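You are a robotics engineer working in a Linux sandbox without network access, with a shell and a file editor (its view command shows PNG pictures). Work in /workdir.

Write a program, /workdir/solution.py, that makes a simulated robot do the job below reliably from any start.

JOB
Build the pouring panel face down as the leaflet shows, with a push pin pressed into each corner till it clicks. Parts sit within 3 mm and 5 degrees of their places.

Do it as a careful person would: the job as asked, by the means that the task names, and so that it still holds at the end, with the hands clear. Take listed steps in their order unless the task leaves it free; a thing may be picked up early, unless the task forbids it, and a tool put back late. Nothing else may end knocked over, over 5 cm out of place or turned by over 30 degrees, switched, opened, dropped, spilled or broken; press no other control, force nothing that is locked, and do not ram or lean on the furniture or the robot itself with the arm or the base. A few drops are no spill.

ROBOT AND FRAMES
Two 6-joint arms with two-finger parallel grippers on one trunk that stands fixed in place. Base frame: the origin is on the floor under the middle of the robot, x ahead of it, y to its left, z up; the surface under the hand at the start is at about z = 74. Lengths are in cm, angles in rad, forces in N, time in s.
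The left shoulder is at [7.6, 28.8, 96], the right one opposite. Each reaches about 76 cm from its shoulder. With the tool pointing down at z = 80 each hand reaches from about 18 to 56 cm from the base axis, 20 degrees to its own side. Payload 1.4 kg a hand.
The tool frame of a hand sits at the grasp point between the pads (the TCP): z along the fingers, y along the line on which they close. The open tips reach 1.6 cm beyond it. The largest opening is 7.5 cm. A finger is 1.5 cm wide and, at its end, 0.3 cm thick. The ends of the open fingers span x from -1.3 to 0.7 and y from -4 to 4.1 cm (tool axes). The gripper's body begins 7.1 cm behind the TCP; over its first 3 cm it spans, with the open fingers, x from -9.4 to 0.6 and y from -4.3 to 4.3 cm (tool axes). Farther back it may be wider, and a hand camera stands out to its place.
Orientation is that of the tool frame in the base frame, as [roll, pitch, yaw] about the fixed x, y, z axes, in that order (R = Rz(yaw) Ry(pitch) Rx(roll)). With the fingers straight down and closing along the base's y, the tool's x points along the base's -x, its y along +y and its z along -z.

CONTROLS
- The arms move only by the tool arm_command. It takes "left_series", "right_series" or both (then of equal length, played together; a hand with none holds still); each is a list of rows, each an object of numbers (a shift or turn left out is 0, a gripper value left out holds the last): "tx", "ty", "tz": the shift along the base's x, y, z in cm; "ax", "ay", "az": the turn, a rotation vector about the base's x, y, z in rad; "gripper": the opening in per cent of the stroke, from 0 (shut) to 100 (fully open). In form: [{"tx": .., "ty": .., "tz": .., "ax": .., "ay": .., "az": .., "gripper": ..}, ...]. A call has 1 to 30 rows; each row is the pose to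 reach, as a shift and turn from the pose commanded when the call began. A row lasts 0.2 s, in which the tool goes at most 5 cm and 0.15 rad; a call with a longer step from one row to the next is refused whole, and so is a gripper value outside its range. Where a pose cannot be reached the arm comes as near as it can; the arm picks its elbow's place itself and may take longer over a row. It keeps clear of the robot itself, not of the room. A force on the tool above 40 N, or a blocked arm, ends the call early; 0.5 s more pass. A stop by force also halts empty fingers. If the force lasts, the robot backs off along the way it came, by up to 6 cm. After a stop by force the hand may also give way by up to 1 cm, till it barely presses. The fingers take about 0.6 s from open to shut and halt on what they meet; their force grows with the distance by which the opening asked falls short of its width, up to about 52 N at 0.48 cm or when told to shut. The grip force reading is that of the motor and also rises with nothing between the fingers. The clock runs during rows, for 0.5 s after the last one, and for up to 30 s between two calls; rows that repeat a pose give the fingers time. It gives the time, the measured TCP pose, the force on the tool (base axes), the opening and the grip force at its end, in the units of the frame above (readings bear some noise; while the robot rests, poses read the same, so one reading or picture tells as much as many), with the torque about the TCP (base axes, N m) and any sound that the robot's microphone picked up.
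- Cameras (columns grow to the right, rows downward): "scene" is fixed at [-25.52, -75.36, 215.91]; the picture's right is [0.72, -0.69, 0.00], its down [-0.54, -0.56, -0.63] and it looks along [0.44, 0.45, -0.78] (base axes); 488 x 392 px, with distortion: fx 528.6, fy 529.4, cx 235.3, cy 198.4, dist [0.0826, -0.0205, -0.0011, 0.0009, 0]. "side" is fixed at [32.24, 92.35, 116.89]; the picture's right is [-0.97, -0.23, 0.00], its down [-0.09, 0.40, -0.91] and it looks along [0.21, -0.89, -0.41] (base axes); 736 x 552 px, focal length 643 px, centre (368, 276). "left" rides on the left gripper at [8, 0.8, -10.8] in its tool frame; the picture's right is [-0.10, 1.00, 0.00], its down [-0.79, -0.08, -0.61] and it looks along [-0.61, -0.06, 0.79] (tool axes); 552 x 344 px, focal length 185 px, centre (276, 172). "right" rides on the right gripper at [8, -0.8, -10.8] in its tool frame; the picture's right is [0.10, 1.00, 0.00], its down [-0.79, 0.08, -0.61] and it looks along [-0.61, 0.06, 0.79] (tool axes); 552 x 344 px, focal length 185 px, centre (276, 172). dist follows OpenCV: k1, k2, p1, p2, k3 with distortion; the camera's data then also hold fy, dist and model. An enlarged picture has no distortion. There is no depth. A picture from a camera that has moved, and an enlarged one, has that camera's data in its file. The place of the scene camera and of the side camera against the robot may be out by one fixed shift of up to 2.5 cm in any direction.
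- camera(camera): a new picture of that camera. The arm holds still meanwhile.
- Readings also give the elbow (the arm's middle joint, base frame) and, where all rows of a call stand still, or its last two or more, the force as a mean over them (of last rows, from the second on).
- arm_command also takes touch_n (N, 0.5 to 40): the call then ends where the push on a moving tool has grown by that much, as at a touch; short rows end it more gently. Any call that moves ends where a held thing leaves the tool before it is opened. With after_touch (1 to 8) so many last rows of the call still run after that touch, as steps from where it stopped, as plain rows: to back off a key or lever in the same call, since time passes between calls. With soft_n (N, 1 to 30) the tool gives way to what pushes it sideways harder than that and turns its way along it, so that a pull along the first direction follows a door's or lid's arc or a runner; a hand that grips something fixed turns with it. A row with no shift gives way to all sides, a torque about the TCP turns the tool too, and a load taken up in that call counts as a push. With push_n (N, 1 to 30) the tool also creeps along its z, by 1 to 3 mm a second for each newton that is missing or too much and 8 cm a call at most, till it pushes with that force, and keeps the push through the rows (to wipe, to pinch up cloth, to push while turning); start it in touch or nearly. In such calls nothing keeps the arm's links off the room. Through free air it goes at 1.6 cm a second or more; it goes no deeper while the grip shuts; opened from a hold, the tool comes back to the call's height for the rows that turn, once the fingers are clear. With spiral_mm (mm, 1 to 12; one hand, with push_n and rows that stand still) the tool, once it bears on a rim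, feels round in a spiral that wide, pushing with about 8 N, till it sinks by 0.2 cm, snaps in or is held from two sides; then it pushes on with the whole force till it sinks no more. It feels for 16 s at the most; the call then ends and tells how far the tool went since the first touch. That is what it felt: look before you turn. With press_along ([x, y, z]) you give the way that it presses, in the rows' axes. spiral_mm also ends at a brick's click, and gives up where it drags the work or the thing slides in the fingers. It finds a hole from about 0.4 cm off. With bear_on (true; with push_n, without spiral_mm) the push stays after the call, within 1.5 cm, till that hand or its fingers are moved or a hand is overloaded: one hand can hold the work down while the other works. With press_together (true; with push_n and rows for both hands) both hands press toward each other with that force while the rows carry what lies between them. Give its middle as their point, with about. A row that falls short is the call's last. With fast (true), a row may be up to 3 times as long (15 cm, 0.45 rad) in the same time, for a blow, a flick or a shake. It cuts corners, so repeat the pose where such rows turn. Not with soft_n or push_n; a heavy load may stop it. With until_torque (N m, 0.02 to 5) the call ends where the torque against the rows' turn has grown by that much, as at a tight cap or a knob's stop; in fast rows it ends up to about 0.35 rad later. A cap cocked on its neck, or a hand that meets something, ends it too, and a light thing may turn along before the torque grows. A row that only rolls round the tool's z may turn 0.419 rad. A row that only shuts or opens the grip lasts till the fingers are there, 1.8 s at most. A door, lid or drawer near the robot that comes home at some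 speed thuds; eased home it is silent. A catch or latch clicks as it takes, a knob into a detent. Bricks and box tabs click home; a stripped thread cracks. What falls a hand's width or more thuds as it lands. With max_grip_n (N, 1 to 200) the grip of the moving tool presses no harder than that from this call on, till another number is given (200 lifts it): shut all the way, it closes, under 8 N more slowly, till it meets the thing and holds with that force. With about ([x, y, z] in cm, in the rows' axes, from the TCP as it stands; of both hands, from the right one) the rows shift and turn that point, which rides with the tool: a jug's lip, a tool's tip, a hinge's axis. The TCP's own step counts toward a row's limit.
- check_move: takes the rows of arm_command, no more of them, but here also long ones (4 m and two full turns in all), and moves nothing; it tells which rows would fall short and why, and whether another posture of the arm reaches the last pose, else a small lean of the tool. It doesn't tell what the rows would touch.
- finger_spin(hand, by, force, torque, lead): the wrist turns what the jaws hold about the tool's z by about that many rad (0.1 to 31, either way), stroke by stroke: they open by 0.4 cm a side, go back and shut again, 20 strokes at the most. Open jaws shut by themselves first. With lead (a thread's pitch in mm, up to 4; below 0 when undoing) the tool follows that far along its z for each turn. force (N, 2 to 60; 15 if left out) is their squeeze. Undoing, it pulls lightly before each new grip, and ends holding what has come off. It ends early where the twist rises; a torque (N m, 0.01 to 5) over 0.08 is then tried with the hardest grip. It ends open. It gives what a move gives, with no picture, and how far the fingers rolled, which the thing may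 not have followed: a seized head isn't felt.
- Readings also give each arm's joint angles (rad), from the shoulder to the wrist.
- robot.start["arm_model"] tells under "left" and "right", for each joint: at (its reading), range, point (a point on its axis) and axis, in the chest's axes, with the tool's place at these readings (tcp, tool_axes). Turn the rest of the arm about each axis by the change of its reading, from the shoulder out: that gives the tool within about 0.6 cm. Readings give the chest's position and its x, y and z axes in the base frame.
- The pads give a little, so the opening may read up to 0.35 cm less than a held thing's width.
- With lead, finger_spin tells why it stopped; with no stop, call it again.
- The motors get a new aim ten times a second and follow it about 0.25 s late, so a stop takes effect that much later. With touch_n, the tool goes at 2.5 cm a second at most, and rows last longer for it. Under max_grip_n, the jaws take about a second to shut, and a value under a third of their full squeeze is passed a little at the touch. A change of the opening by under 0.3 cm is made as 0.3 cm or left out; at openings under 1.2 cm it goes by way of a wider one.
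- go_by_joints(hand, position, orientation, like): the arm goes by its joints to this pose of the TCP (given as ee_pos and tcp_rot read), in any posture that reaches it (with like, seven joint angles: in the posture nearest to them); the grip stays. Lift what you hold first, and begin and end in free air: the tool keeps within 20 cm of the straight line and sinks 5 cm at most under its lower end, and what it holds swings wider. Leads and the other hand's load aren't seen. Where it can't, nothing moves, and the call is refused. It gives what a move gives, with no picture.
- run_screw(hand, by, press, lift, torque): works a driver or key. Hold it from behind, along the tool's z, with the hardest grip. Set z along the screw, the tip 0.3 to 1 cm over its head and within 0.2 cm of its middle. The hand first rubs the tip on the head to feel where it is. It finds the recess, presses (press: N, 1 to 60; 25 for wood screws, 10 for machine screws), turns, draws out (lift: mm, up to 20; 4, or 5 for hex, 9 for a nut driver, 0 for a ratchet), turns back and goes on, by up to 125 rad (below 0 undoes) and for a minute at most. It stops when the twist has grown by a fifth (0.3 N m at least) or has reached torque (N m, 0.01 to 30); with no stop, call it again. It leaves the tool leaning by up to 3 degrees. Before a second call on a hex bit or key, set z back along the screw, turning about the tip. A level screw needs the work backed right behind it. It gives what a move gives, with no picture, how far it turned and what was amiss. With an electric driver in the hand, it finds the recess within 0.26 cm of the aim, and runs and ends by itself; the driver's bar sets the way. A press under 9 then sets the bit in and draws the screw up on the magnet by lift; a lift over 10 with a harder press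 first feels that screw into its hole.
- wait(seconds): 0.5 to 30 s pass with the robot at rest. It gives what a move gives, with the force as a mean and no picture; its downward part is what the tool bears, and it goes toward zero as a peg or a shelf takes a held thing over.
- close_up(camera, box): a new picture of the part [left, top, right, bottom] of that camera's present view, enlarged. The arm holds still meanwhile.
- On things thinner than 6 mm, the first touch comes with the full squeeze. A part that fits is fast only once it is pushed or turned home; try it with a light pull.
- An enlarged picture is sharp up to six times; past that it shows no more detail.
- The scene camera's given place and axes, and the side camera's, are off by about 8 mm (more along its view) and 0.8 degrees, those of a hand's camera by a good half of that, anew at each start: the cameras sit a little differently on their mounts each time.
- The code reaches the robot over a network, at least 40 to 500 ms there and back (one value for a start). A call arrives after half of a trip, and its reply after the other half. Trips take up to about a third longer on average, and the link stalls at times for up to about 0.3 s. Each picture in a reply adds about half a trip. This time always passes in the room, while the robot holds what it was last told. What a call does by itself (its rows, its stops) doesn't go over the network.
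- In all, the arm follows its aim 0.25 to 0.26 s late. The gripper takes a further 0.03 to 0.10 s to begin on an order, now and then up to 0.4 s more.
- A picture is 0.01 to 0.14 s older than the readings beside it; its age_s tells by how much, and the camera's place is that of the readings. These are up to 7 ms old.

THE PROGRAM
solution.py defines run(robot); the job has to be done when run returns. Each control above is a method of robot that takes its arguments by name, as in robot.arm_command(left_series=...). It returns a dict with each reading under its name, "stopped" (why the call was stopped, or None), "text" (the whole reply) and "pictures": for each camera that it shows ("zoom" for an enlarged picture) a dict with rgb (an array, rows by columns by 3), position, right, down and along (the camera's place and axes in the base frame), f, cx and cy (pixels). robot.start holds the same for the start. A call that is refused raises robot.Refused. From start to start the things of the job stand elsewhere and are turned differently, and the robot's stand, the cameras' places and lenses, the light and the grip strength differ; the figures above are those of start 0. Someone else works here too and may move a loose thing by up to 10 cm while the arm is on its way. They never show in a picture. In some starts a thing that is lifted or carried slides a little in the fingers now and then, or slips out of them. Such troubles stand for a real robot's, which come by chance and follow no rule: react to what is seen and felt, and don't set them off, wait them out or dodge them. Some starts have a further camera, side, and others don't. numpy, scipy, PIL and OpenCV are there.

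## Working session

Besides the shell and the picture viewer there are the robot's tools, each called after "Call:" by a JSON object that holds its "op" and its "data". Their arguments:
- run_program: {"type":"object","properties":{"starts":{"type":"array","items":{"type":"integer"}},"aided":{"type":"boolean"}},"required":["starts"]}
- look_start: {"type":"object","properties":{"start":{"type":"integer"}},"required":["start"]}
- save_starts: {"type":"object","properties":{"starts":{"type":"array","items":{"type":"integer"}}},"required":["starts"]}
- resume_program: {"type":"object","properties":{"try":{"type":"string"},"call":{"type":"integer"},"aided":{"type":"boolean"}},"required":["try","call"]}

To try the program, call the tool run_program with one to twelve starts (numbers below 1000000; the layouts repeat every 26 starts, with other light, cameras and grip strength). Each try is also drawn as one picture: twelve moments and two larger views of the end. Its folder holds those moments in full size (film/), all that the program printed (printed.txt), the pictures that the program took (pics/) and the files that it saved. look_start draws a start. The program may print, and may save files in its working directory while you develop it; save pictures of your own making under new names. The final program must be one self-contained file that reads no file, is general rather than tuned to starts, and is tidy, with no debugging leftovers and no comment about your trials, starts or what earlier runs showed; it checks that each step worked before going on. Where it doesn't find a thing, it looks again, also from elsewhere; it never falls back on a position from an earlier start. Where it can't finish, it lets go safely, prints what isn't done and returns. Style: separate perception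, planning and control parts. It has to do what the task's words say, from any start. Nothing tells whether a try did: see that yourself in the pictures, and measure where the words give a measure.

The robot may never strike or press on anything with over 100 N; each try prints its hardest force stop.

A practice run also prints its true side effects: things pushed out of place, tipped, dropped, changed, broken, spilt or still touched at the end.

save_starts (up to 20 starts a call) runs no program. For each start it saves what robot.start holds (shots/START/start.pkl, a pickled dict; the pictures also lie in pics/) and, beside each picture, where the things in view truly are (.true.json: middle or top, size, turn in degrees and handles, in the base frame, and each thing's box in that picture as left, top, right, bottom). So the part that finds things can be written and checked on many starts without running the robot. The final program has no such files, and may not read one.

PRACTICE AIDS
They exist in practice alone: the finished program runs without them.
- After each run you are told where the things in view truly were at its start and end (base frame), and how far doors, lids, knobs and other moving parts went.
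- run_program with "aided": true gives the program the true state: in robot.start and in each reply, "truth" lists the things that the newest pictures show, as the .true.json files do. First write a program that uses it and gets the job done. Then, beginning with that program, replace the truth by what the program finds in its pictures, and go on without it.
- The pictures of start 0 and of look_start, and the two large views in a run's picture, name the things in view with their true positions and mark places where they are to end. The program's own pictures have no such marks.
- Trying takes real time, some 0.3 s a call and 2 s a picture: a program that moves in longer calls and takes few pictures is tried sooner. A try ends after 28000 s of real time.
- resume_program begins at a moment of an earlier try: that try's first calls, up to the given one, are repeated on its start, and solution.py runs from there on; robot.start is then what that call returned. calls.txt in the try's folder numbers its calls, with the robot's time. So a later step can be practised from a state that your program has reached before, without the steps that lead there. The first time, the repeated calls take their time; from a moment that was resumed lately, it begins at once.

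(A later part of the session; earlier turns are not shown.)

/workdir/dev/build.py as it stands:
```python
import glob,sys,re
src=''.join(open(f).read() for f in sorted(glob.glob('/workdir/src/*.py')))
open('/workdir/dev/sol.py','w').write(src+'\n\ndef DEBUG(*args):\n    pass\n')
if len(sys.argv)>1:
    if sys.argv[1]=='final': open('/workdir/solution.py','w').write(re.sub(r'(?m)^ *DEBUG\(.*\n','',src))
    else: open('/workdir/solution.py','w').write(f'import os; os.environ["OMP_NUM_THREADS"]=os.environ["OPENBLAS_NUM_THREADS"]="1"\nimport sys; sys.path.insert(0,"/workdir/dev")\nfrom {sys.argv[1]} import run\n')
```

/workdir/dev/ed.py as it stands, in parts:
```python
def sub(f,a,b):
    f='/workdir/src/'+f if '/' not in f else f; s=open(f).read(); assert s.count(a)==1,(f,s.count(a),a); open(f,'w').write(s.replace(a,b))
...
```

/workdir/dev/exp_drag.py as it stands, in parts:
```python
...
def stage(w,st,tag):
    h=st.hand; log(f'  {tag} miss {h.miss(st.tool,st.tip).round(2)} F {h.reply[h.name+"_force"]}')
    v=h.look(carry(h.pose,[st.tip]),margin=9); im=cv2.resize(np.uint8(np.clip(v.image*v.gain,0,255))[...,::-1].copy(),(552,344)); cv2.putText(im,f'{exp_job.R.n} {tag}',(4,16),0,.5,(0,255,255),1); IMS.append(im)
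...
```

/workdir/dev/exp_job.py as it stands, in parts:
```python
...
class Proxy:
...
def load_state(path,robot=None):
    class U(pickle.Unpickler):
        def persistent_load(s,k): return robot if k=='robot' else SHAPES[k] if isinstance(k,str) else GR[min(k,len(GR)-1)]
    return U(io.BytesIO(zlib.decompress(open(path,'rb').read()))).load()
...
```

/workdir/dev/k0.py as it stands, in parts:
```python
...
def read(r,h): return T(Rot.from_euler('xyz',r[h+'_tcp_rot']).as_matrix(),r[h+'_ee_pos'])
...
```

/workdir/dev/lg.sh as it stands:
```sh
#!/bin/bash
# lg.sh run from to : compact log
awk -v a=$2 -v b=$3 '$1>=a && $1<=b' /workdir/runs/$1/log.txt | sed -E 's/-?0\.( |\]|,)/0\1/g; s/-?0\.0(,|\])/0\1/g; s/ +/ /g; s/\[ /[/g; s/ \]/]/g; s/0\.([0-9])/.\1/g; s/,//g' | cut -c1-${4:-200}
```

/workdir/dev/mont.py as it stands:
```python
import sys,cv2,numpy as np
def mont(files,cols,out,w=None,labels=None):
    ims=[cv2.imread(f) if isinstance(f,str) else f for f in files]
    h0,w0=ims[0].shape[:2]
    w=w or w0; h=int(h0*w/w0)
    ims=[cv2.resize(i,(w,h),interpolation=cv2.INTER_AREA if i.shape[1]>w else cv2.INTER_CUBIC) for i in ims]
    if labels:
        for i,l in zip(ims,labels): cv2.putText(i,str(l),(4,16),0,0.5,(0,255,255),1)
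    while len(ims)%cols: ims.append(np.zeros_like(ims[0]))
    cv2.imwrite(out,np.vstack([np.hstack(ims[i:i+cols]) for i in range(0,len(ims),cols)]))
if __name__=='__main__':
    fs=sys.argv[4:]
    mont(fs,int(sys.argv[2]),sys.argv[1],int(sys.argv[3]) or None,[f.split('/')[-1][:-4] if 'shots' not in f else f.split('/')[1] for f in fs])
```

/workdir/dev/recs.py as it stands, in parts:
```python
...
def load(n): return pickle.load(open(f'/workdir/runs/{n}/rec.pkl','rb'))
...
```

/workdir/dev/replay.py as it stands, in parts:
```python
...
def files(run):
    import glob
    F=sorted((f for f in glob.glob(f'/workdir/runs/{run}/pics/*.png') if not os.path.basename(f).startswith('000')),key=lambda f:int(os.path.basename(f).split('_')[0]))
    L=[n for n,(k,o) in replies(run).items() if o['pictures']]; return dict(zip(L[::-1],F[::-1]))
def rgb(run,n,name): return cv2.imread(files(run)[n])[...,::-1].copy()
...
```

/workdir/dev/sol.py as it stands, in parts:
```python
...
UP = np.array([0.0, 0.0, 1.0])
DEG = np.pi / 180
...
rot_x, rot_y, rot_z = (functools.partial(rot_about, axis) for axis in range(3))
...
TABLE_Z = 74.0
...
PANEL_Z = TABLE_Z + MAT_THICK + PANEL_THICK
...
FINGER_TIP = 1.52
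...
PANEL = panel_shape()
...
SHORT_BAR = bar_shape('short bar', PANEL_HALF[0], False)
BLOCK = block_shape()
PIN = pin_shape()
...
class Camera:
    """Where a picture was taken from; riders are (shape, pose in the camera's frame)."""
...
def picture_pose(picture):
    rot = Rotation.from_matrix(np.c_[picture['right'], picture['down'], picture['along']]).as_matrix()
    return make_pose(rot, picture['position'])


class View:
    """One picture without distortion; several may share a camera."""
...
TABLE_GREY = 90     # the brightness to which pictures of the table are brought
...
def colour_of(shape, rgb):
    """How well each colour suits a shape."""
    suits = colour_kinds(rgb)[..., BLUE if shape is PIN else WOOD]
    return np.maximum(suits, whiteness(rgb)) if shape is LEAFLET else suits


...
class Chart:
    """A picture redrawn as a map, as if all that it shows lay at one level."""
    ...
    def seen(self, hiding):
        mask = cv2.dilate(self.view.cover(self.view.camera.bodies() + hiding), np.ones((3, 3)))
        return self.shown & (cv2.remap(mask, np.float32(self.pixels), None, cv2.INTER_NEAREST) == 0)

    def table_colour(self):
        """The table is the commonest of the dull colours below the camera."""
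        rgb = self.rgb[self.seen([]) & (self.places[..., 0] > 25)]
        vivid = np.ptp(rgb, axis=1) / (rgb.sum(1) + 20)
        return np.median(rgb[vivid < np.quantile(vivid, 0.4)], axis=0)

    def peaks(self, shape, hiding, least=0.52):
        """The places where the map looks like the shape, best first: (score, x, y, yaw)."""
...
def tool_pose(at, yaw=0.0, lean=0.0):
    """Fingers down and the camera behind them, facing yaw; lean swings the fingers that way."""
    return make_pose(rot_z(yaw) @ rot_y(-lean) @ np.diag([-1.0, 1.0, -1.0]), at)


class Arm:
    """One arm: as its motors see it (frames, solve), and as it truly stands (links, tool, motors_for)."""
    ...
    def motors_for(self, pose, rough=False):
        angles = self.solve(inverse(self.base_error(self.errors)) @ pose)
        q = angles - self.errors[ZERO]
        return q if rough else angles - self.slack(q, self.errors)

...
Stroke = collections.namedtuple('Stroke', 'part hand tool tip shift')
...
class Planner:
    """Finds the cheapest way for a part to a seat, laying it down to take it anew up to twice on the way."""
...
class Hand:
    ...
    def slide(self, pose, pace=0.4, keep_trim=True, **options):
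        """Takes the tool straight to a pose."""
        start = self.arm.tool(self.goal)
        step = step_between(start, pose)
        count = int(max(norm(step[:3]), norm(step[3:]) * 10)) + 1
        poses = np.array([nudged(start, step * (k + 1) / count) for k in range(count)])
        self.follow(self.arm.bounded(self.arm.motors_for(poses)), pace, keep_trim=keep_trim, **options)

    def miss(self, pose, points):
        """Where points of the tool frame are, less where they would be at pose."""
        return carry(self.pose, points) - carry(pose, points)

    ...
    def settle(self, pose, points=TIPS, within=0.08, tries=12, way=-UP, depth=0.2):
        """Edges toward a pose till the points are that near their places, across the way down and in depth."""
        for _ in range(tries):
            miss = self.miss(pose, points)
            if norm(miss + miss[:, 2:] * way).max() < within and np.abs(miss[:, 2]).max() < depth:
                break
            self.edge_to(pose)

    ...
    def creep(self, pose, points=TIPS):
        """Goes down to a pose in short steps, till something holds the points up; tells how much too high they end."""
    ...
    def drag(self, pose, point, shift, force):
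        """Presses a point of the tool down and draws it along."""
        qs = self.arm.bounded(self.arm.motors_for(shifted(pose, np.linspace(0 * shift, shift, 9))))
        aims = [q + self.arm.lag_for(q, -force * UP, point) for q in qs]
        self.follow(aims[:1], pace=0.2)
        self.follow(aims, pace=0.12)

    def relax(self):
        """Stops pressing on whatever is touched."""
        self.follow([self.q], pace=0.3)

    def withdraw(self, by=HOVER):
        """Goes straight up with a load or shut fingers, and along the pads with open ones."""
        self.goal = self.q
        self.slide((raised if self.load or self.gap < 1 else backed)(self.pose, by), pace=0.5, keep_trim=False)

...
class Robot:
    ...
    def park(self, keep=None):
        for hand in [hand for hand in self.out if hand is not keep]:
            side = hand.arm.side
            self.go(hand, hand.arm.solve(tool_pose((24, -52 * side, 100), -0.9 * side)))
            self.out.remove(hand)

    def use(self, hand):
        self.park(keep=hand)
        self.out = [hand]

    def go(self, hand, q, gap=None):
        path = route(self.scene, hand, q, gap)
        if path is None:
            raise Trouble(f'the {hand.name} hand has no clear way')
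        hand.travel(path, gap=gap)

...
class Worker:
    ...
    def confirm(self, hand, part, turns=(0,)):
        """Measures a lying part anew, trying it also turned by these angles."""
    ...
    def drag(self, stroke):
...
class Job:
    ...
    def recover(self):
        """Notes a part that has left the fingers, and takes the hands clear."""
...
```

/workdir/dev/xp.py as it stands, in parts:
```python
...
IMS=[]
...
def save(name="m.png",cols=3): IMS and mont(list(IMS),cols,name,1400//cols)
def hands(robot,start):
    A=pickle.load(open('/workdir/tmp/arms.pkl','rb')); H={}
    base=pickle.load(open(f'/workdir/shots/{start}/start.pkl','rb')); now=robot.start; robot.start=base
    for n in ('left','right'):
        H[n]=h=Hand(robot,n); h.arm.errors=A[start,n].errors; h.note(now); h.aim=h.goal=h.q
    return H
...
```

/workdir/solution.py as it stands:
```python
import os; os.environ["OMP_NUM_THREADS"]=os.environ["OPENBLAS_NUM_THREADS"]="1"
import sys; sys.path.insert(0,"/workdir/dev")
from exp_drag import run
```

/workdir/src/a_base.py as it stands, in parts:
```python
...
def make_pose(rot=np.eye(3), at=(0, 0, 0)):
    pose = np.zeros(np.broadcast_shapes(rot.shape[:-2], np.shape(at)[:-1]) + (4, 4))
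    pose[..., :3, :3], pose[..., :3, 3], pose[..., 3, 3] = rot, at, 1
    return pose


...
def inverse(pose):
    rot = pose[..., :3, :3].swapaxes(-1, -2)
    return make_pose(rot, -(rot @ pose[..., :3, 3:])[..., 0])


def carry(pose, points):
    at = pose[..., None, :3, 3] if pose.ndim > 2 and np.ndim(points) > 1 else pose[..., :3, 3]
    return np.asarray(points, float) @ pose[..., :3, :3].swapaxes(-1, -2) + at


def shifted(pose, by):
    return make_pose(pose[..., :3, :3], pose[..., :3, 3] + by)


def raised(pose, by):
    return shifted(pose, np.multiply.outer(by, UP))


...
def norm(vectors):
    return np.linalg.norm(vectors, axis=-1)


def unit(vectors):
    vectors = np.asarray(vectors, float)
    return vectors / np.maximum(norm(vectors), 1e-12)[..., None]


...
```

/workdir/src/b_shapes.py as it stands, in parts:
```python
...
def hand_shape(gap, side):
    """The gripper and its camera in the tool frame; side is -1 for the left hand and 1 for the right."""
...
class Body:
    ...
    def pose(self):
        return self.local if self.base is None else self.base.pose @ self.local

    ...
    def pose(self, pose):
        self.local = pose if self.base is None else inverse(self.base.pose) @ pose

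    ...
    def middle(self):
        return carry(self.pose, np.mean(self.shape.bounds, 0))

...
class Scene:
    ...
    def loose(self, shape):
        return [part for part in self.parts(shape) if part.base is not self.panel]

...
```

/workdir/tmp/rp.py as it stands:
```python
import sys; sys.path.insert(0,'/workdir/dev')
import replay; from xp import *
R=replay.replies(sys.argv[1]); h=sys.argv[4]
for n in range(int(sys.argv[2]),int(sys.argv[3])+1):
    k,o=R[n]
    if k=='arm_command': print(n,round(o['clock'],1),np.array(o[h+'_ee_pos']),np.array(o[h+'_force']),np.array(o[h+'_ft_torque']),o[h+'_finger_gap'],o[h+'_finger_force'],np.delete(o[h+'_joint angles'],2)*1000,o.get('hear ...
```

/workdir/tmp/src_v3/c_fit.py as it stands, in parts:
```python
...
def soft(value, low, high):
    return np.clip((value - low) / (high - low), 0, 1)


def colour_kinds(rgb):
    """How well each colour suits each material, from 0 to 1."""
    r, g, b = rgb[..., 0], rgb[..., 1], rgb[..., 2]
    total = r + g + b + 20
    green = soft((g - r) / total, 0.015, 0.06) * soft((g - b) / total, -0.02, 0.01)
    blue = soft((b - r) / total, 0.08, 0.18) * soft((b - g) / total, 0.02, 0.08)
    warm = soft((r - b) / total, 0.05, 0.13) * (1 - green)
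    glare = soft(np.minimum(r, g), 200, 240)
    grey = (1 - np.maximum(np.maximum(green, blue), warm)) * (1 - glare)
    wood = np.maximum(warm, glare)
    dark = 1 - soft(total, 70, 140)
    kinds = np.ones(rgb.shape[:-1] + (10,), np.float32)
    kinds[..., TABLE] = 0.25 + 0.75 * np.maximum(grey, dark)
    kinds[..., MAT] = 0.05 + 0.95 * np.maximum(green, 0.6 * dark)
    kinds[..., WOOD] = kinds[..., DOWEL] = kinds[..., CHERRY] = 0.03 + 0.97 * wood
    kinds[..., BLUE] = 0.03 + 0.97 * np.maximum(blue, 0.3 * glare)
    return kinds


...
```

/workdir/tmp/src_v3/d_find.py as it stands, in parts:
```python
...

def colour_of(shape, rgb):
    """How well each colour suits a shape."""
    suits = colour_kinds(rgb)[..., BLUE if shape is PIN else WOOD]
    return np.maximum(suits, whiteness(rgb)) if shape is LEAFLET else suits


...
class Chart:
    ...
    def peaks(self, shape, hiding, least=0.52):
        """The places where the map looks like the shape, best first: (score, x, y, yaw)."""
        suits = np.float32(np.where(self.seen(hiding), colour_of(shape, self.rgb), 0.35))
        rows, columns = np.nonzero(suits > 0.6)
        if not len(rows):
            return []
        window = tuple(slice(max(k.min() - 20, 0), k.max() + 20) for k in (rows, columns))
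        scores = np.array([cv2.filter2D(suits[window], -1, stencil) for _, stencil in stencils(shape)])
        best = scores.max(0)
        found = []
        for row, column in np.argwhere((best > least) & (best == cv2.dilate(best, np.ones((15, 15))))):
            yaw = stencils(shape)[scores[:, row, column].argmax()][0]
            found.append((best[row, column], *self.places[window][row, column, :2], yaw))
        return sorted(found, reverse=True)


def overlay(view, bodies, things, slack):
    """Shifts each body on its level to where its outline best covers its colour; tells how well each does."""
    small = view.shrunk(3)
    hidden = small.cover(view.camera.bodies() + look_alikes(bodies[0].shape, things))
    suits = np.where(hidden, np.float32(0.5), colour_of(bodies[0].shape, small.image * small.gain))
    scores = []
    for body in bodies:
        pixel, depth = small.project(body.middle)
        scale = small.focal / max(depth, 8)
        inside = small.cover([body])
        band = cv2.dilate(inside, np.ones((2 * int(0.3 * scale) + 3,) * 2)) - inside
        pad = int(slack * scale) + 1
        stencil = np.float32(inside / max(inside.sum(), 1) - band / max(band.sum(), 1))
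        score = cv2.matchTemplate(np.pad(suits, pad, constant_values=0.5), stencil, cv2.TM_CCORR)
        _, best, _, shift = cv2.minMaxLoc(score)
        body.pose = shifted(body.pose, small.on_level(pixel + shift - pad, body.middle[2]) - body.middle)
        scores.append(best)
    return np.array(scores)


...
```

View /workdir/tmp/p.png

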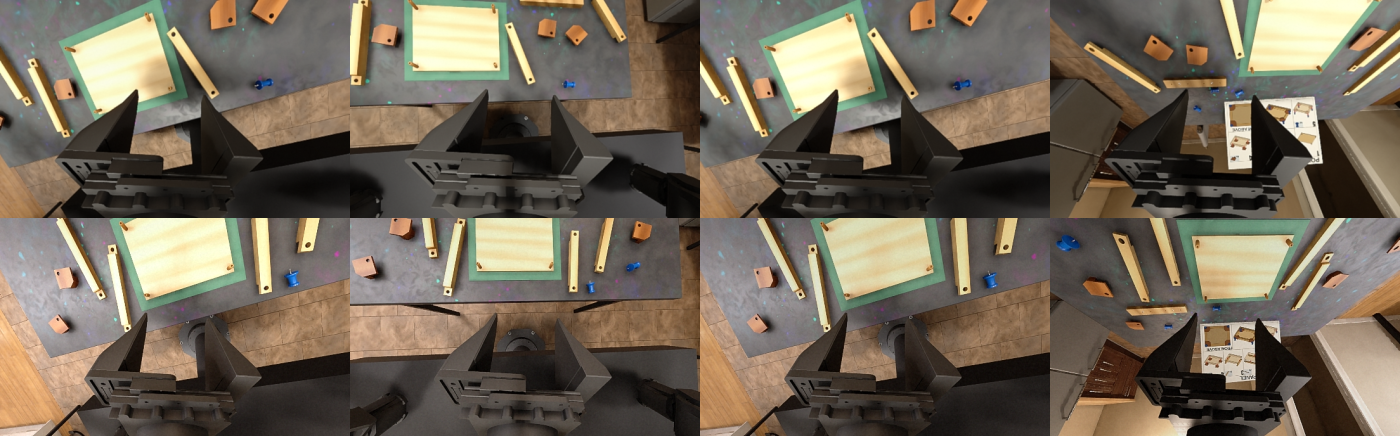

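View /workdir/runs/033_start14/m.png

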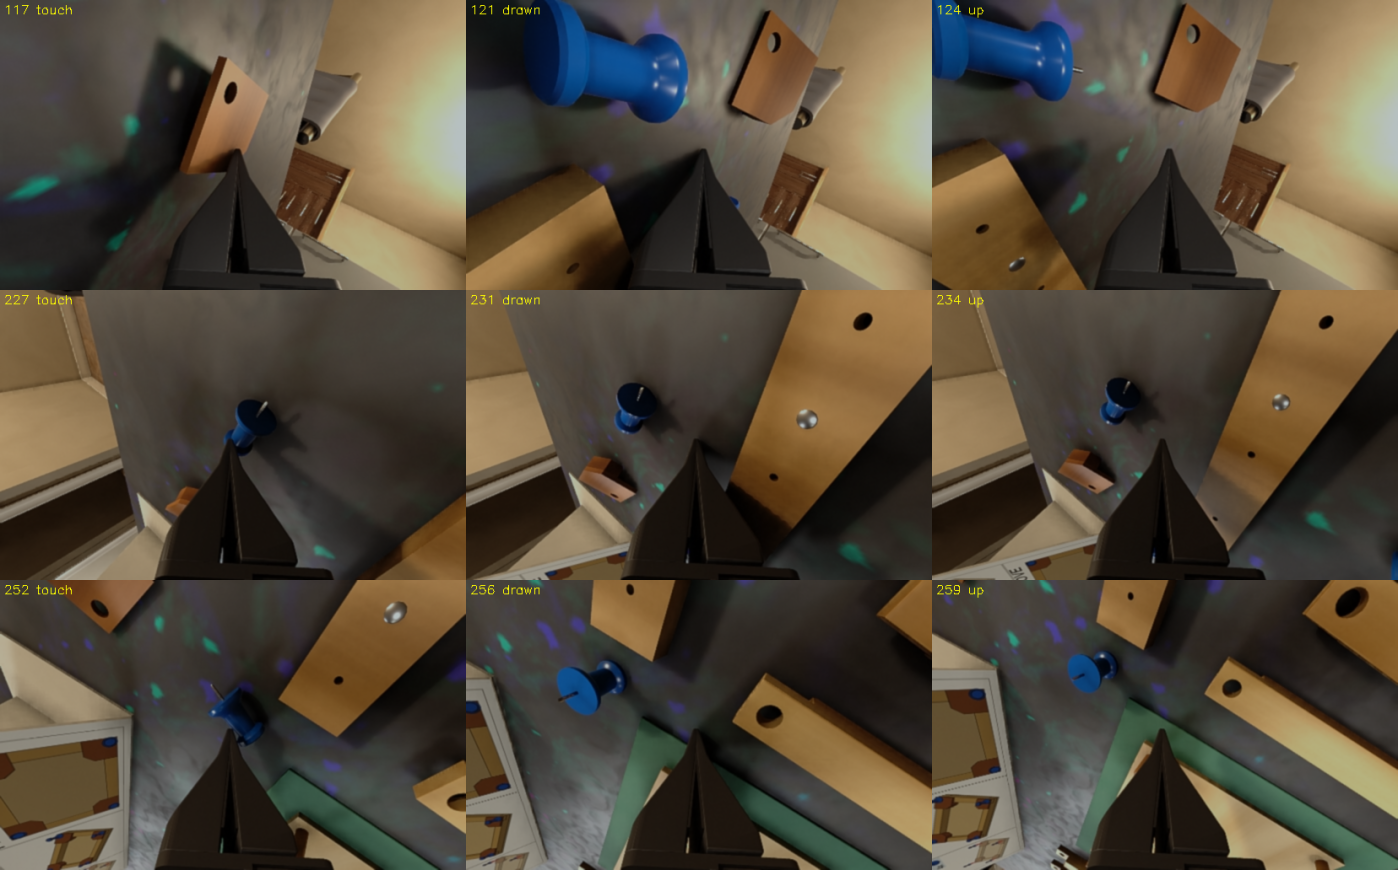

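```bash
cd /workdir; export OMP_NUM_THREADS=1 OPENBLAS_NUM_THREADS=1; cat dev/replay.py; cat > tmp/t.py <<'E'
import sys; sys.path.insert(0,'/workdir/dev')
from xp import *
import json,glob
for r in (12,17):
    gain=1
    for f in sorted(glob.glob(f'/workdir/runs/033_start{r}/pics/*right.png'))[1:5]:
        j=json.load(open(f[:-3]+'json')); j['rgb']=cv2.imread(f)[...,::-1]
        v=View(j,Camera(picture_pose(j),[(hand_shape(7.5,1),inverse(Arm('right',pickle.load(open('/workdir/shots/4/start.pkl','rb'))).nominal_mount))]),gain)
        c=Chart(v,TABLE_Z).table_colour(); gain=v.gain=np.float32(v.gain*TABLE_GREY/c); ch=Chart(v,PANEL_Z)
        print(c,gain,np.array(ch.peaks(PANEL,[],0.2)[:2]).round(2).tolist())
        s=np.where(ch.seen([]),colour_of(PANEL,ch.rgb),.35); IMS.append(np.hstack([np.uint8(np.clip(ch.rgb[...,::-1],0,255)),np.uint8(255*np.dstack([s]*3))]))
save('/workdir/tmp/p.png',2)
E
python3 tmp/t.py
```

```text
"""replay.py run checkpoint last_call : re-runs the job offline on recorded replies (output in runs/replay)"""
import sys,os,shutil; sys.path.insert(0,'/workdir/dev')
import exp_job as E
from xp import *
def replies(run):
    R={}; f=open(f'/workdir/runs/{run}/replies.pkl','rb')
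    while True:
        try: n,k,o=pickle.load(f); R[n]=(k,o)
        except EOFError: return R
@functools.lru_cache(None)
def files(run):
    import glob
    F=sorted((f for f in glob.glob(f'/workdir/runs/{run}/pics/*.png') if not os.path.basename(f).startswith('000')),key=lambda f:int(os.path.basename(f).split('_')[0]))
    L=[n for n,(k,o) in replies(run).items() if o['pictures']]; return dict(zip(L[::-1],F[::-1]))
def rgb(run,n,name): return cv2.imread(files(run)[n])[...,::-1].copy()
class Fake:
    Refused=Exception
    def __init__(s,run,n,last):
        s.run,s.n,s.last,s.R=run,n,last,replies(run); p=f'/workdir/runs/{run}/start.pkl'; s.start=pickle.load(open(p,'rb')) if os.path.exists(p) else None
    def __getattr__(s,k):
        def f(**a):
            s.n+=1
            if s.n>s.last or s.n not in s.R or s.R[s.n][0]!=k: print('replay ends at',s.n,k); raise KeyboardInterrupt
            o=s.R[s.n][1]; return {**o,'pictures':{n:{**p,'rgb':rgb(s.run,s.n,n)} for n,p in o['pictures'].items()}}
        return f
def open_at(run,n,last=10**6):
    shutil.rmtree('/workdir/runs/replay',ignore_errors=True); os.makedirs('/workdir/runs/replay'); os.chdir('/workdir/runs/replay')
    E.R=E.Proxy(Fake(run,n,last)); E.R.n=n; E.MAXTR=99
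    return E.load_state(f'/workdir/runs/{run}/st/{n}.pkl',E.R) if n else Job(E.R)
if __name__=='__main__':
    n=int(sys.argv[2]); job=open_at(sys.argv[1],n,int(sys.argv[3]))
    try:
        if not n: job.survey.begin()
        job.build()
    except KeyboardInterrupt: pass
    print(open('log.txt').read())
[112.72 111.91 109.61] [0.8  0.8  0.82] [[0.47, 16.2, -22.4, 0.03], [0.41, 14.1, 68.5, -1.5]]
[84.98 84.14 84.16] [0.85 0.86 0.88] [[0.51, 12.0, -27.2, -1.57], [0.37, 14.1, 39.4, -1.57]]
[93.2  93.3  93.31] [0.82 0.83 0.85] [[0.46, 15.9, -23.6, -0.03], [0.46, 14.7, 66.7, -1.5]]
[80.71 81.98 80.7 ] [0.91 0.91 0.94] [[0.48, 48.3, 19.0, -0.1], [0.47, 88.2, 7.0, -1.5]]
[155.05 150.47 153.02] [0.58 0.6  0.59] [[0.48, 20.4, -23.0, -0.03], [0.35, 24.0, 17.8, -0.03]]
[64.32 62.64 60.78] [0.81 0.86 0.87] [[0.45, 43.2, -64.7, 1.22], [0.39, 23.4, 36.7, -0.17]]
[101.49 103.05 105.66] [0.72 0.75 0.74] [[0.48, 20.4, -23.6, -0.03], [0.34, 24.0, 17.8, -0.03]]
[85.62 85.5  86.1 ] [0.76 0.79 0.78] [[0.49, 89.1, -1.7, -0.17], [0.47, 91.5, 14.5, 0.03]]
```

View /workdir/tmp/p.png

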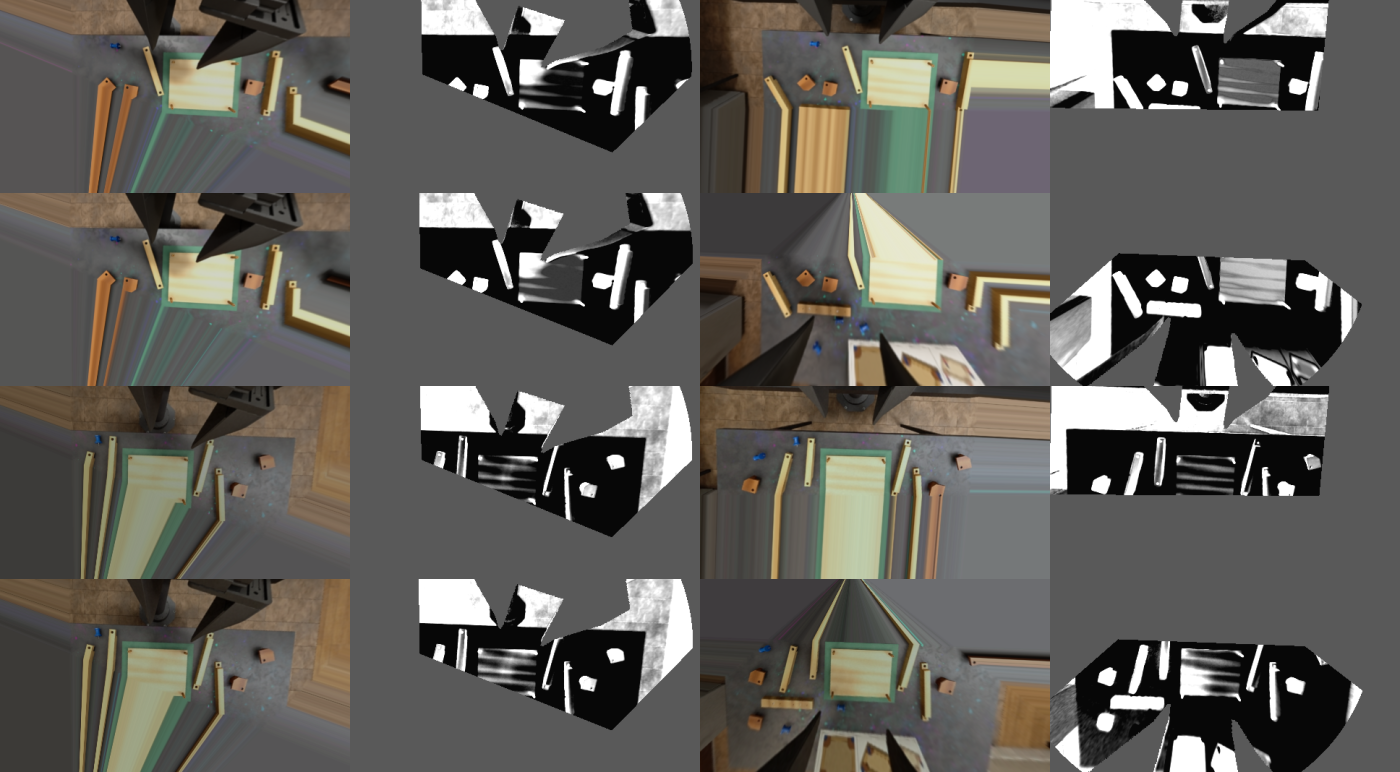

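```bash
cd /workdir; export OMP_NUM_THREADS=1 OPENBLAS_NUM_THREADS=1; cat > tmp/e2.py <<'E'
import sys; sys.path.insert(0,'/workdir/dev')
from ed import *
sub('c_fit.py','''def colour_kinds(rgb):
    """How well each colour suits each material, from 0 to 1."""''','''def colour_kinds(rgb, gain):
    """How well each colour suits each material, from 0 to 1; gain is what the picture was multiplied by."""''')
sub('c_fit.py','''    green = soft((g - r) / total, 0.015, 0.06) * soft((g - b) / total, -0.02, 0.01)
''','''    burnt = soft((rgb / gain)[..., :2].min(-1), 200, 235)
    green = soft((g - r) / total, 0.015, 0.06) * soft((g - b) / total, -0.02, 0.01) * (1 - burnt)
''')
sub('c_fit.py','glare = soft(np.minimum(r, g), 200, 240)','glare = np.maximum(soft(np.minimum(r, g), 200, 240), burnt)')
sub('c_fit.py','colour_kinds(rgb)\n        rows','colour_kinds(rgb, self.view.gain)\n        rows')
sub('d_find.py','def colour_of(shape, rgb):','def colour_of(shape, rgb, gain):')
sub('d_find.py','colour_kinds(rgb)[','colour_kinds(rgb, gain)[')
sub('d_find.py','colour_of(shape, self.rgb)','colour_of(shape, self.rgb, self.view.gain)')
sub('d_find.py','small.image * small.gain)','small.image * small.gain, small.gain)')
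E
python3 tmp/e2.py; python3 dev/build.py; sed -i 's/colour_of(PANEL,ch.rgb)/colour_of(PANEL,ch.rgb,gain)/' tmp/t.py; python3 tmp/t.py
cat > dev/exp_fric.py <<'E'
from exp_drag import *
def run(robot):
    R=exp_job.R=Proxy(robot); path=open('/workdir/dev/resume.txt').read().strip(); job=load_state(path,R); R.n=int(os.path.basename(path)[:-4]); sc=job.scene
    job.planner=Planner(sc,job.robot.hands)
    near=lambda S,x,y:min(sc.loose(S),key=lambda p:norm(p.middle[:2]-(x,y)))
    for p,pt,force,shift,side in ((near(SHORT_BAR,42,-23),(0,0,2),6,(-5,0,0),0),(near(BLOCK,40,-34),(1.1,1.1,1.9),6,None,0),(near(BLOCK,40,49),(1.8,1.8,1.9),6,'back',1),(sc.panel,(0,0,0),12,(-3,0,0),0)):
        h=job.robot.hands[side]; job.robot.use(h); P=carry(p.pose,pt)
        if shift is None: shift=3.5*unit(p.pose[:3,0]+p.pose[:3,1])
        elif shift=='back': shift=-3.5*unit(p.pose[:3,0]+p.pose[:3,1])
        shift=np.array(shift,float); out=P-h.arm.root; tip=np.array([.14,0,FINGER_TIP]); T=tool_pose(P,np.arctan2(out[1],out[0]))@make_pose(at=-tip)
        job.robot.go(h,h.arm.motors_for(raised(T,4)),0.0)
        if p is not sc.panel: job.worker.confirm(h,p); T=shifted(T,carry(p.pose,pt)-P)
        h.slide(raised(T,1.5)); h.settle(raised(T,1.5),tip[None],within=.2); h.creep(T,tip[None]); st=Stroke(p,h,T,tip,shift); stage(None,st,'touch')
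        h.drag(T,tip,shift,force); stage(None,st,'drawn'); print(p.shape.name,'shift',shift,'finger',h.miss(T,tip),h.reply[h.name+'_force']); h.relax(); h.withdraw(4); stage(None,st,'up')
    job.robot.park(); save('m.png',3)
E
python3 dev/build.py exp_fric; echo /workdir/runs/033_start0/st/78.pkl > dev/resume.txt; ls runs/033_start0/st
```

```text
[112.72 111.91 109.61] [0.8  0.8  0.82] [[0.84, 46.8, 18.4, -0.03], [0.47, 16.2, -22.4, 0.03]]
[84.98 84.14 84.16] [0.85 0.86 0.88] [[0.89, 45.6, 17.5, -0.03], [0.51, 12.0, -27.2, -1.57]]
[93.2  93.3  93.31] [0.82 0.83 0.85] [[0.85, 47.1, 18.4, -0.03], [0.46, 15.9, -23.6, -0.03]]
[80.71 81.98 80.7 ] [0.91 0.91 0.94] [[0.7, 48.3, 19.0, -0.1], [0.48, 87.3, 6.7, 1.5]]
[155.05 150.47 153.02] [0.58 0.6  0.59] [[0.69, 50.7, -0.2, -0.03], [0.48, 20.4, -23.0, -0.03]]
[64.32 62.64 60.78] [0.81 0.86 0.87] [[0.57, 51.0, -0.8, -0.03], [0.45, 43.2, -64.7, 1.22]]
[101.49 103.05 105.66] [0.72 0.75 0.74] [[0.48, 20.4, -23.6, -0.03], [0.36, 50.7, -0.2, -0.03]]
[85.62 85.5  86.1 ] [0.76 0.79 0.78] [[0.56, 51.0, 1.6, -0.03], [0.49, 89.1, -1.7, -0.17]]
78.pkl
```

Call:
{"op": "resume_program", "data": {"try": "033_start0", "call": 78}}

```text
start 0: the program crashed; ended at 245 s after 55 calls; force stops 0; side effects: none; picture: runs/034_start0/film.png
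truly, at the start (base frame, cm): long bar middle [48.2, 25.6, 75.0], turned -2.0 degrees; short bar middle [46.8, -15.7, 75.0], turned -10.0 degrees; long bar middle [31.2, 22.4, 75.0], turned -84.0 degrees; short bar middle [42.4, -22.8, 75.0], turned 173.0 degrees; corner block middle [40.2, 48.9, 74.9], turned -85.0 degrees; corner block middle [48.1, 35.8, 74.9], turned 115.0 degrees; corner block middle [40.4, -34.1, 74.9], turned 173.0 degrees; corner block middle [63.6, -6.9, 74.9], turned -136.0 degrees; blue push pin middle [80.3, -24.5, 75.2], turned 36.0 degrees; blue push pin middle [49.7, -37.0, 75.2], turned -102.0 degrees; blue push pin middle [62.1, -37.1, 75.2], turned -127.0 degrees; blue push pin middle [50.1, -29.1, 75.2], turned -92.0 degrees; birch panel middle [47.0, 7.0, 75.9], turned -90.0 degrees
truly, at the end (base frame, cm): long bar middle [48.2, 25.6, 75.0], turned -2.0 degrees; short bar middle [46.8, -15.7, 75.0], turned -10.0 degrees; long bar middle [31.2, 22.4, 75.0], turned -84.0 degrees; short bar middle [39.7, -22.9, 75.0], turned 173.0 degrees; corner block middle [41.9, 47.7, 74.9], turned -85.0 degrees; corner block middle [48.1, 35.8, 74.9], turned 115.0 degrees; corner block middle [41.8, -32.8, 74.9], turned 173.0 degrees; corner block middle [63.6, -6.9, 74.9], turned -136.0 degrees; blue push pin middle [80.3, -24.5, 75.2], turned 36.0 degrees; blue push pin middle [49.7, -37.0, 75.2], turned -102.0 degrees; blue push pin middle [62.1, -37.1, 75.2], turned -127.0 degrees; blue push pin middle [50.1, -29.1, 75.2], turned -92.0 degrees; birch panel middle [47.0, 7.0, 75.9], turned -90.0 degrees; panel leaflet middle [81.8, 17.1, 87.3], turned -99.0 degrees
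short bar shift [-5.  0.  0.] finger [-2.76 -0.    0.09] [4.8, -0.8, 6.6]
corner block shift [2.77 2.14 0.01] finger [ 1.45  1.33 -0.05] [-4.2, -0.7, 5.7]
corner block shift [ 2.64 -2.3   0.01] finger [ 1.79 -1.48 -0.  ] [-4.9, -1.5, 4.5]
Traceback (most recent call last):
  File "/workdir/dev/exp_fric.py", line 11, in run
    job.robot.go(h,h.arm.motors_for(raised(T,4)),0.0)
    ~~~~~~~~~~~~^^^^^^^^^^^^^^^^^^^^^^^^^^^^^^^^^^^^^
  File "/workdir/dev/sol.py", line 1681, in go
    hand.travel(path, gap=gap)
    ~~~~~~~~~~~^^^^^^^^^^^^^^^
  File "/workdir/dev/sol.py", line 1532, in travel
    raise Trouble(f'the {self.name} arm does not get where it should')
sol.Trouble: the right arm does not get where it should
```

```bash
cd /workdir; dev/lg.sh 033_start14 105 128; dev/lg.sh 033_start14 216 262; python3 tmp/rp.py 033_start14 108 124 right; python3 tmp/rp.py 033_start14 108 124 right >/dev/null; ls runs/033_start14/pics | sed -n '100,130p' | tr '\n' ' '; cat dev/big.py
```

```text
 105 look 6 left [48. 8. 99.] 2 2 4 4 1
 109 confirm 1.13 moved [.26 .02 -.37 0 0 .03]
 116 touch miss [.23 .06 -.45] F [-4.3 -1.0 1.7]
 120 drawn miss [-6.88 -1.28 -2.3] F [5.4 .4 -.7]
 123 up miss [-6.42 -1.11 .8] F [4.4 .4 -3.1]
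 125 confirm .00 moved [.39 .28 -.05 0 0 -.02]
 216 look 23 right [59. -29. 89.] 2 2 3 4 1
 219 confirm .90 moved [-.13 .01 -.04 -.01 0 -.02]
 226 touch miss [.1 .05 .26] F [.2 1.2 1.4]
 230 drawn miss [-7.05 -.03 -1.74] F [6.3 1.3 .1]
 233 up miss [-7.24 0 .47] F [1.7 1.0 -2.3]
 235 confirm .00 moved [-.01 0 0 -.01 0 .02]
 240 look 0 right [58. -28. 94.] 2 2 3 4 1
 242 confirm .94 moved [-.07 -.01 -.05 -.01 -.02 -.01]
 251 touch miss [-.08 .11 .04] F [-5.9 -2.2 2.0]
 255 drawn miss [-8.52 .05 -1.64] F [5.4 2.2 -1.6]
 258 up miss [-8.9 -.33 2.55] F [.2 .6 -2.1]
 260 confirm .00 moved [.26 .06 .02 0 .01 -.09]
108 250.5 [ 76.55 -16.18  80.75] [-2.7 -0.7  1. ] [-0.05  0.07  0.02] 0.0 43.6 [ 185. 1339.  750.  134. 1791. 1730.] 
110 252.6 [ 76.8  -16.17  77.66] [-6.8 -1.5  0.6] [0.   0.09 0.02] 0.0 44.9 [ 185. 1435.  674.  120. 1789. 1730.] 
111 253.7 [ 76.95 -16.06  77.94] [-1.9 -0.6  0.6] [-0.06  0.06  0.04] 0.0 44.9 [ 185. 1433.  679.  105. 1791. 1731.] 
112 254.7 [ 76.9  -16.02  77.78] [-2.1 -0.5  2.2] [-0.01 -0.02  0.03] 0.0 44.4 [ 185. 1435.  679.  105. 1785. 1735.] 
113 255.8 [ 76.79 -16.03  77.45] [0.  0.  1.3] [-0.05  0.07  0.  ] 0.0 44.8 [ 185. 1433.  696.   89. 1785. 1735.] 
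114 256.9 [ 76.52 -16.03  76.43] [-2.8 -0.1  2.2] [-0.01  0.02  0.06] 0.0 44.7 [ 185. 1452.  686.   96. 1785. 1735.] 
115 257.9 [ 76.5  -16.04  76.3 ] [-6.5 -1.7  2.8] [-0.01  0.03 -0.02] 0.0 44.6 [ 187. 1454.  686.   98. 1787. 1735.] 
116 259.0 [ 76.64 -15.99  76.16] [-4.3 -1.   1.7] [0.02 0.08 0.  ] 0.0 44.1 [ 185. 1468.  670.   93. 1784. 1733.] 
118 261.8 [ 76.78 -16.06  76.03] [0.6 0.3 2.6] [-0.02  0.06  0.04] 0.0 44.8 [ 185. 1480.  648.  101. 1785. 1733.] 
119 268.5 [ 72.71 -16.66  74.22] [-0.5 -0.4  2.7] [0.01 0.05 0.03] 0.0 44.9 [ 187. 1302. 1077. -112. 1784. 1738.] 
120 273.8 [ 69.55 -17.28  74.18] [ 5.4  0.4 -0.7] [ 0.04 -0.03  0.  ] 0.0 44.6 [ 187. 1185. 1353. -283. 1784. 1738.] 
122 276.0 [ 69.8  -17.12  74.35] [-4.6 -1.8  2.9] [ 0.04 -0.03  0.02] 0.0 44.5 [ 190. 1190. 1342. -288. 1789. 1742.] 
123 278.1 [ 70.01 -17.1   77.27] [ 4.4  0.4 -3.1] [ 0.03 -0.06  0.01] 0.0 43.9 [ 190. 1117. 1361. -239. 1791. 1744.] 
105_zoom.png 106_zoom.json 106_zoom.png 107_zoom.json 107_zoom.png 110_right.json 110_right.png 111_zoom.json 111_zoom.png 112_zoom.json 112_zoom.png 113_zoom.json 113_zoom.png 117_right.json 117_right.png 118_zoom.json 118_zoom.png 119_zoom.json 119_zoom.png 123_left.json 123_left.png 124_zoom.json 124_zoom.png 125_zoom.json 125_zoom.png 127_left.json 127_left.png 128_zoom.json 128_zoom.png 131_left.json 131_left.png """big.py run checkpoint call[,call..] scale [l t r b]: replays and draws those calls' fits large"""
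import sys; sys.path.insert(0,'/workdir/dev')
import replay,exp_job as E
from xp import *
calls=[int(c) for c in sys.argv[3].split(',')]; sc=float(sys.argv[4]); box=[int(int(v)*sc) for v in sys.argv[5:9]]; out=[]
def pic(view,fitted,things,label):
    if E.R.n in calls:
        im=viz.draw(view,fitted,things,sc); m=cv2.resize(view.cover(view.camera.bodies()),im.shape[1::-1],interpolation=0)
        im[cv2.morphologyEx(m,cv2.MORPH_GRADIENT,np.ones((2,2)))>0]=(0,0,255)
        if box: im=im[box[1]:box[3],box[0]:box[2]].copy()
        cv2.putText(im,f'{E.R.n} {label}',(4,16),0,.5,(0,255,255),1); out.append(im)
E.pic=pic; job=replay.open_at(sys.argv[1],int(sys.argv[2]),max(calls))
try: job.build()
except KeyboardInterrupt: pass
cv2.imwrite('/workdir/tmp/p.png',np.hstack(out))
```

View /workdir/runs/033_start0/m.png

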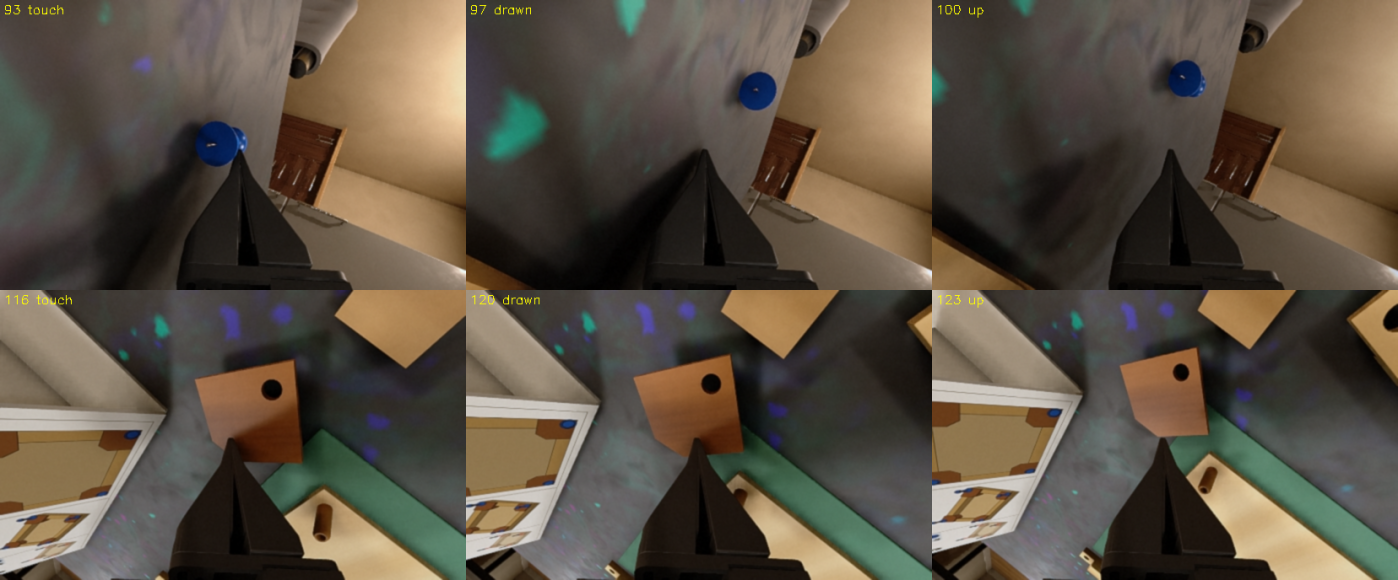

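```bash
cd /workdir; python3 - <<'E'
import sys; sys.path.insert(0,'/workdir/dev')
from mont import mont
import glob,cv2,json
P='/workdir/runs/033_start14/'
ims=[cv2.imread(f) for f in glob.glob(P+'v/0109*')+glob.glob(P+'v/0125*')]
import replay
ims+=[cv2.imread(replay.files('033_start14')[n]) for n in (117,121)]
mont(ims,2,'/workdir/tmp/p.png',700)
E
```

```text
(no output)
```

View /workdir/tmp/p.png

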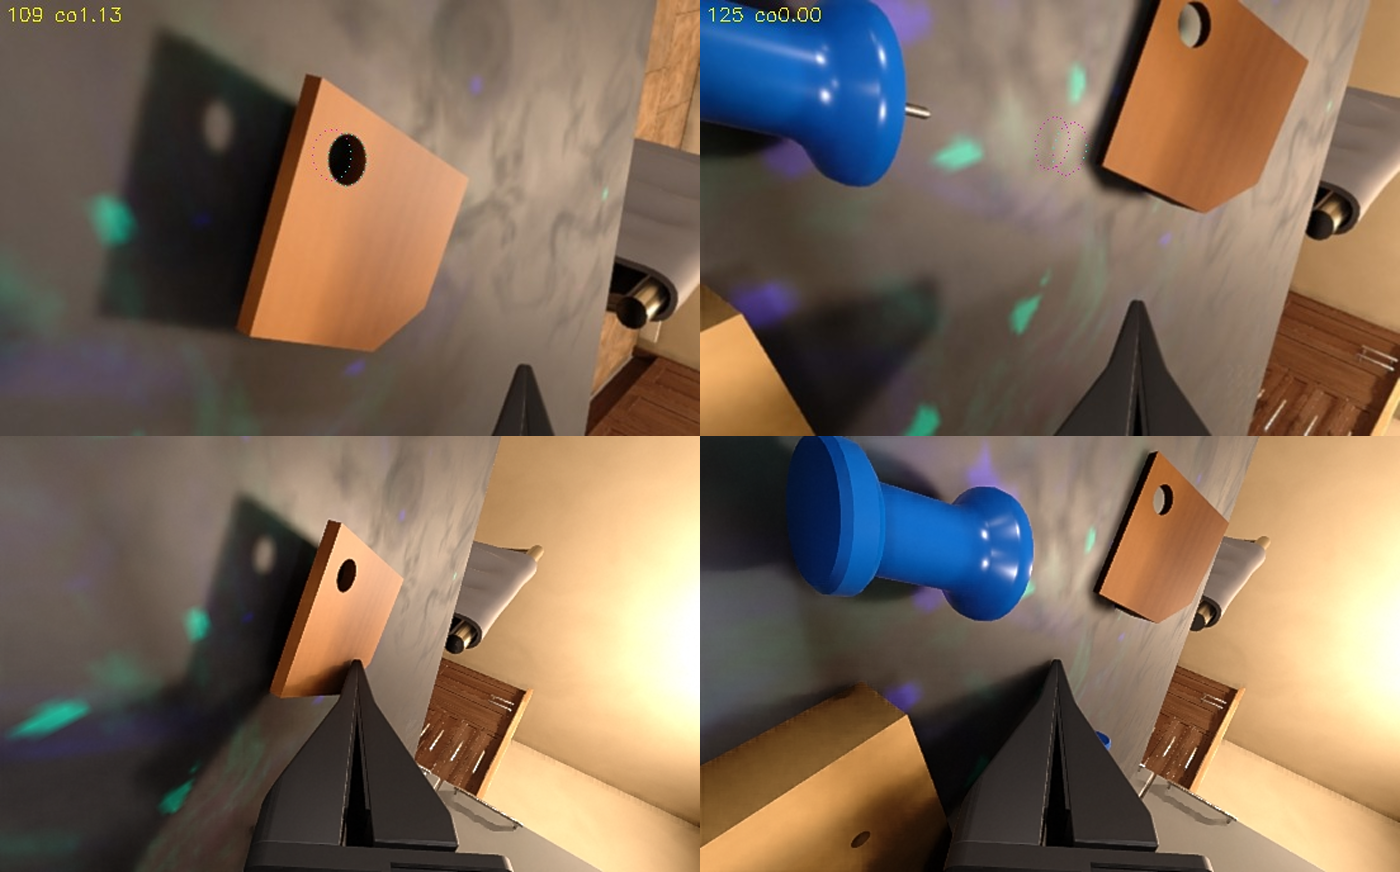

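```bash
cd /workdir; cat > dev/exp_fric.py <<'E'
from exp_drag import *
def run(robot):
    R=exp_job.R=Proxy(robot); path=open('/workdir/dev/resume.txt').read().strip(); job=load_state(path,R); R.n=int(os.path.basename(path)[:-4]); sc=job.scene
    job.planner=Planner(sc,job.robot.hands)
    near=lambda S,x,y:min(sc.loose(S),key=lambda p:norm(p.middle[:2]-(x,y)))
    for p,pt,force,length,lean,roll in ((near(SHORT_BAR,42,-23),(0,0,2),3,4,55,90),(near(SHORT_BAR,47,-16),(0,0,2),6,4,55,90),(near(BLOCK,40,-34),(1.1,1.1,1.9),6,4,55,90),(near(PIN,50,-37),None,0,6,55,90),(near(PIN,80,-25),None,0,6,60,-90),(sc.panel,(0,0,0),12,5,20,0)):
      try:
        h=job.robot.hands[0]; job.robot.use(h); out=unit((p.middle-h.arm.root)*[1,1,0]); shift=-length*out
        tip=np.array([.14,0,FINGER_TIP]); P=carry(p.pose,pt) if pt else p.middle*[1,1,0]+2.0*out+75.0*UP; b=p.middle
        T=tool_pose(P,np.arctan2(out[1],out[0]),lean*DEG)@make_pose(rot_z(roll*DEG))@make_pose(at=-tip); T=raised(T,.2); print('q',h.arm.motors_for(T))
        job.robot.go(h,h.arm.motors_for(raised(T,4)),0.0)
        if p is not sc.panel: job.worker.confirm(h,p); T=shifted(T,p.middle-b)
        h.slide(raised(T,1.5)); h.settle(raised(T,1.5),tip[None],within=.2); h.creep(T,tip[None]); st=Stroke(p,h,T,tip,shift); stage(None,st,'touch')
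        h.drag(T,tip,shift/2,force); stage(None,st,'half');h.drag(shifted(T,shift/2),tip,shift/2,force); stage(None,st,'drawn'); print(p.shape.name,'shift',shift,'finger',h.miss(T,tip),h.reply[h.name+'_force']); h.relax(); h.withdraw(4)
      except Trouble as t: print(t); job.recover()
    job.robot.park(); save('m.png',3)
E
python3 dev/build.py exp_fric
```

```text
(no output)
```

Call:
{"op": "resume_program", "data": {"try": "033_start0", "call": 78}}

```text
start 0: the program ran to its end; ended at 317 s after 94 calls; force stops 0; side effects: none; picture: runs/035_start0/film.png
truly, at the start (base frame, cm): long bar middle [48.2, 25.6, 75.0], turned -2.0 degrees; short bar middle [46.8, -15.7, 75.0], turned -10.0 degrees; long bar middle [31.2, 22.4, 75.0], turned -84.0 degrees; short bar middle [42.4, -22.8, 75.0], turned 173.0 degrees; corner block middle [40.2, 48.9, 74.9], turned -85.0 degrees; corner block middle [48.1, 35.8, 74.9], turned 115.0 degrees; corner block middle [40.4, -34.1, 74.9], turned 173.0 degrees; corner block middle [63.6, -6.9, 74.9], turned -136.0 degrees; blue push pin middle [80.3, -24.5, 75.2], turned 36.0 degrees; blue push pin middle [49.7, -37.0, 75.2], turned -102.0 degrees; blue push pin middle [62.1, -37.1, 75.2], turned -127.0 degrees; blue push pin middle [50.1, -29.1, 75.2], turned -92.0 degrees; birch panel middle [47.0, 7.0, 75.9], turned -90.0 degrees
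truly, at the end (base frame, cm): long bar middle [48.2, 25.6, 75.0], turned -2.0 degrees; short bar middle [46.7, -15.7, 75.0], turned -10.0 degrees; long bar middle [31.2, 22.4, 75.0], turned -84.0 degrees; short bar middle [42.0, -22.9, 75.0], turned 173.0 degrees; corner block middle [40.2, 48.9, 74.9], turned -85.0 degrees; corner block middle [48.1, 35.8, 74.9], turned 115.0 degrees; corner block middle [40.2, -33.9, 74.9], turned 160.0 degrees; corner block middle [63.6, -6.9, 74.9], turned -136.0 degrees; blue push pin middle [80.3, -24.5, 75.2], turned 36.0 degrees; blue push pin middle [44.7, -36.3, 75.2], turned -101.0 degrees; blue push pin middle [62.1, -37.1, 75.2], turned -127.0 degrees; blue push pin middle [50.1, -29.1, 75.2], turned -92.0 degrees
q [-0.03  0.71  2.81 -1.37  1.35  1.43]
short bar shift [-3.93 -0.73  0.  ] finger [-4.15 -0.51 -0.33] [-0.5, 1.8, 3.4]
q [ 0.17  0.7   2.57 -1.13  1.39  1.46]
short bar shift [-3.78 -1.3   0.  ] finger [-5.15 -1.4  -1.7 ] [1.1, 0.1, 5.3]
q [-0.31  0.72  2.87 -1.44  1.38  1.45]
the right arm was stopped: out of reach
q [-0.33  0.77  2.43 -1.06  1.4   1.46]
push pin shift [-5.9   1.07  0.  ] finger [-5.05  0.88  0.91] [1.7, 0.8, -0.5]
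q [ 0.13  1.72  0.23  0.09  1.59 -1.55]
the right arm was stopped: out of reach
q [ 0.73  1.11  0.96  0.67  1.51 -0.01]
panel shift [-3.72 -3.34  0.  ] finger [-2.31 -2.   -0.29] [4.6, 5.4, 8.7]
```

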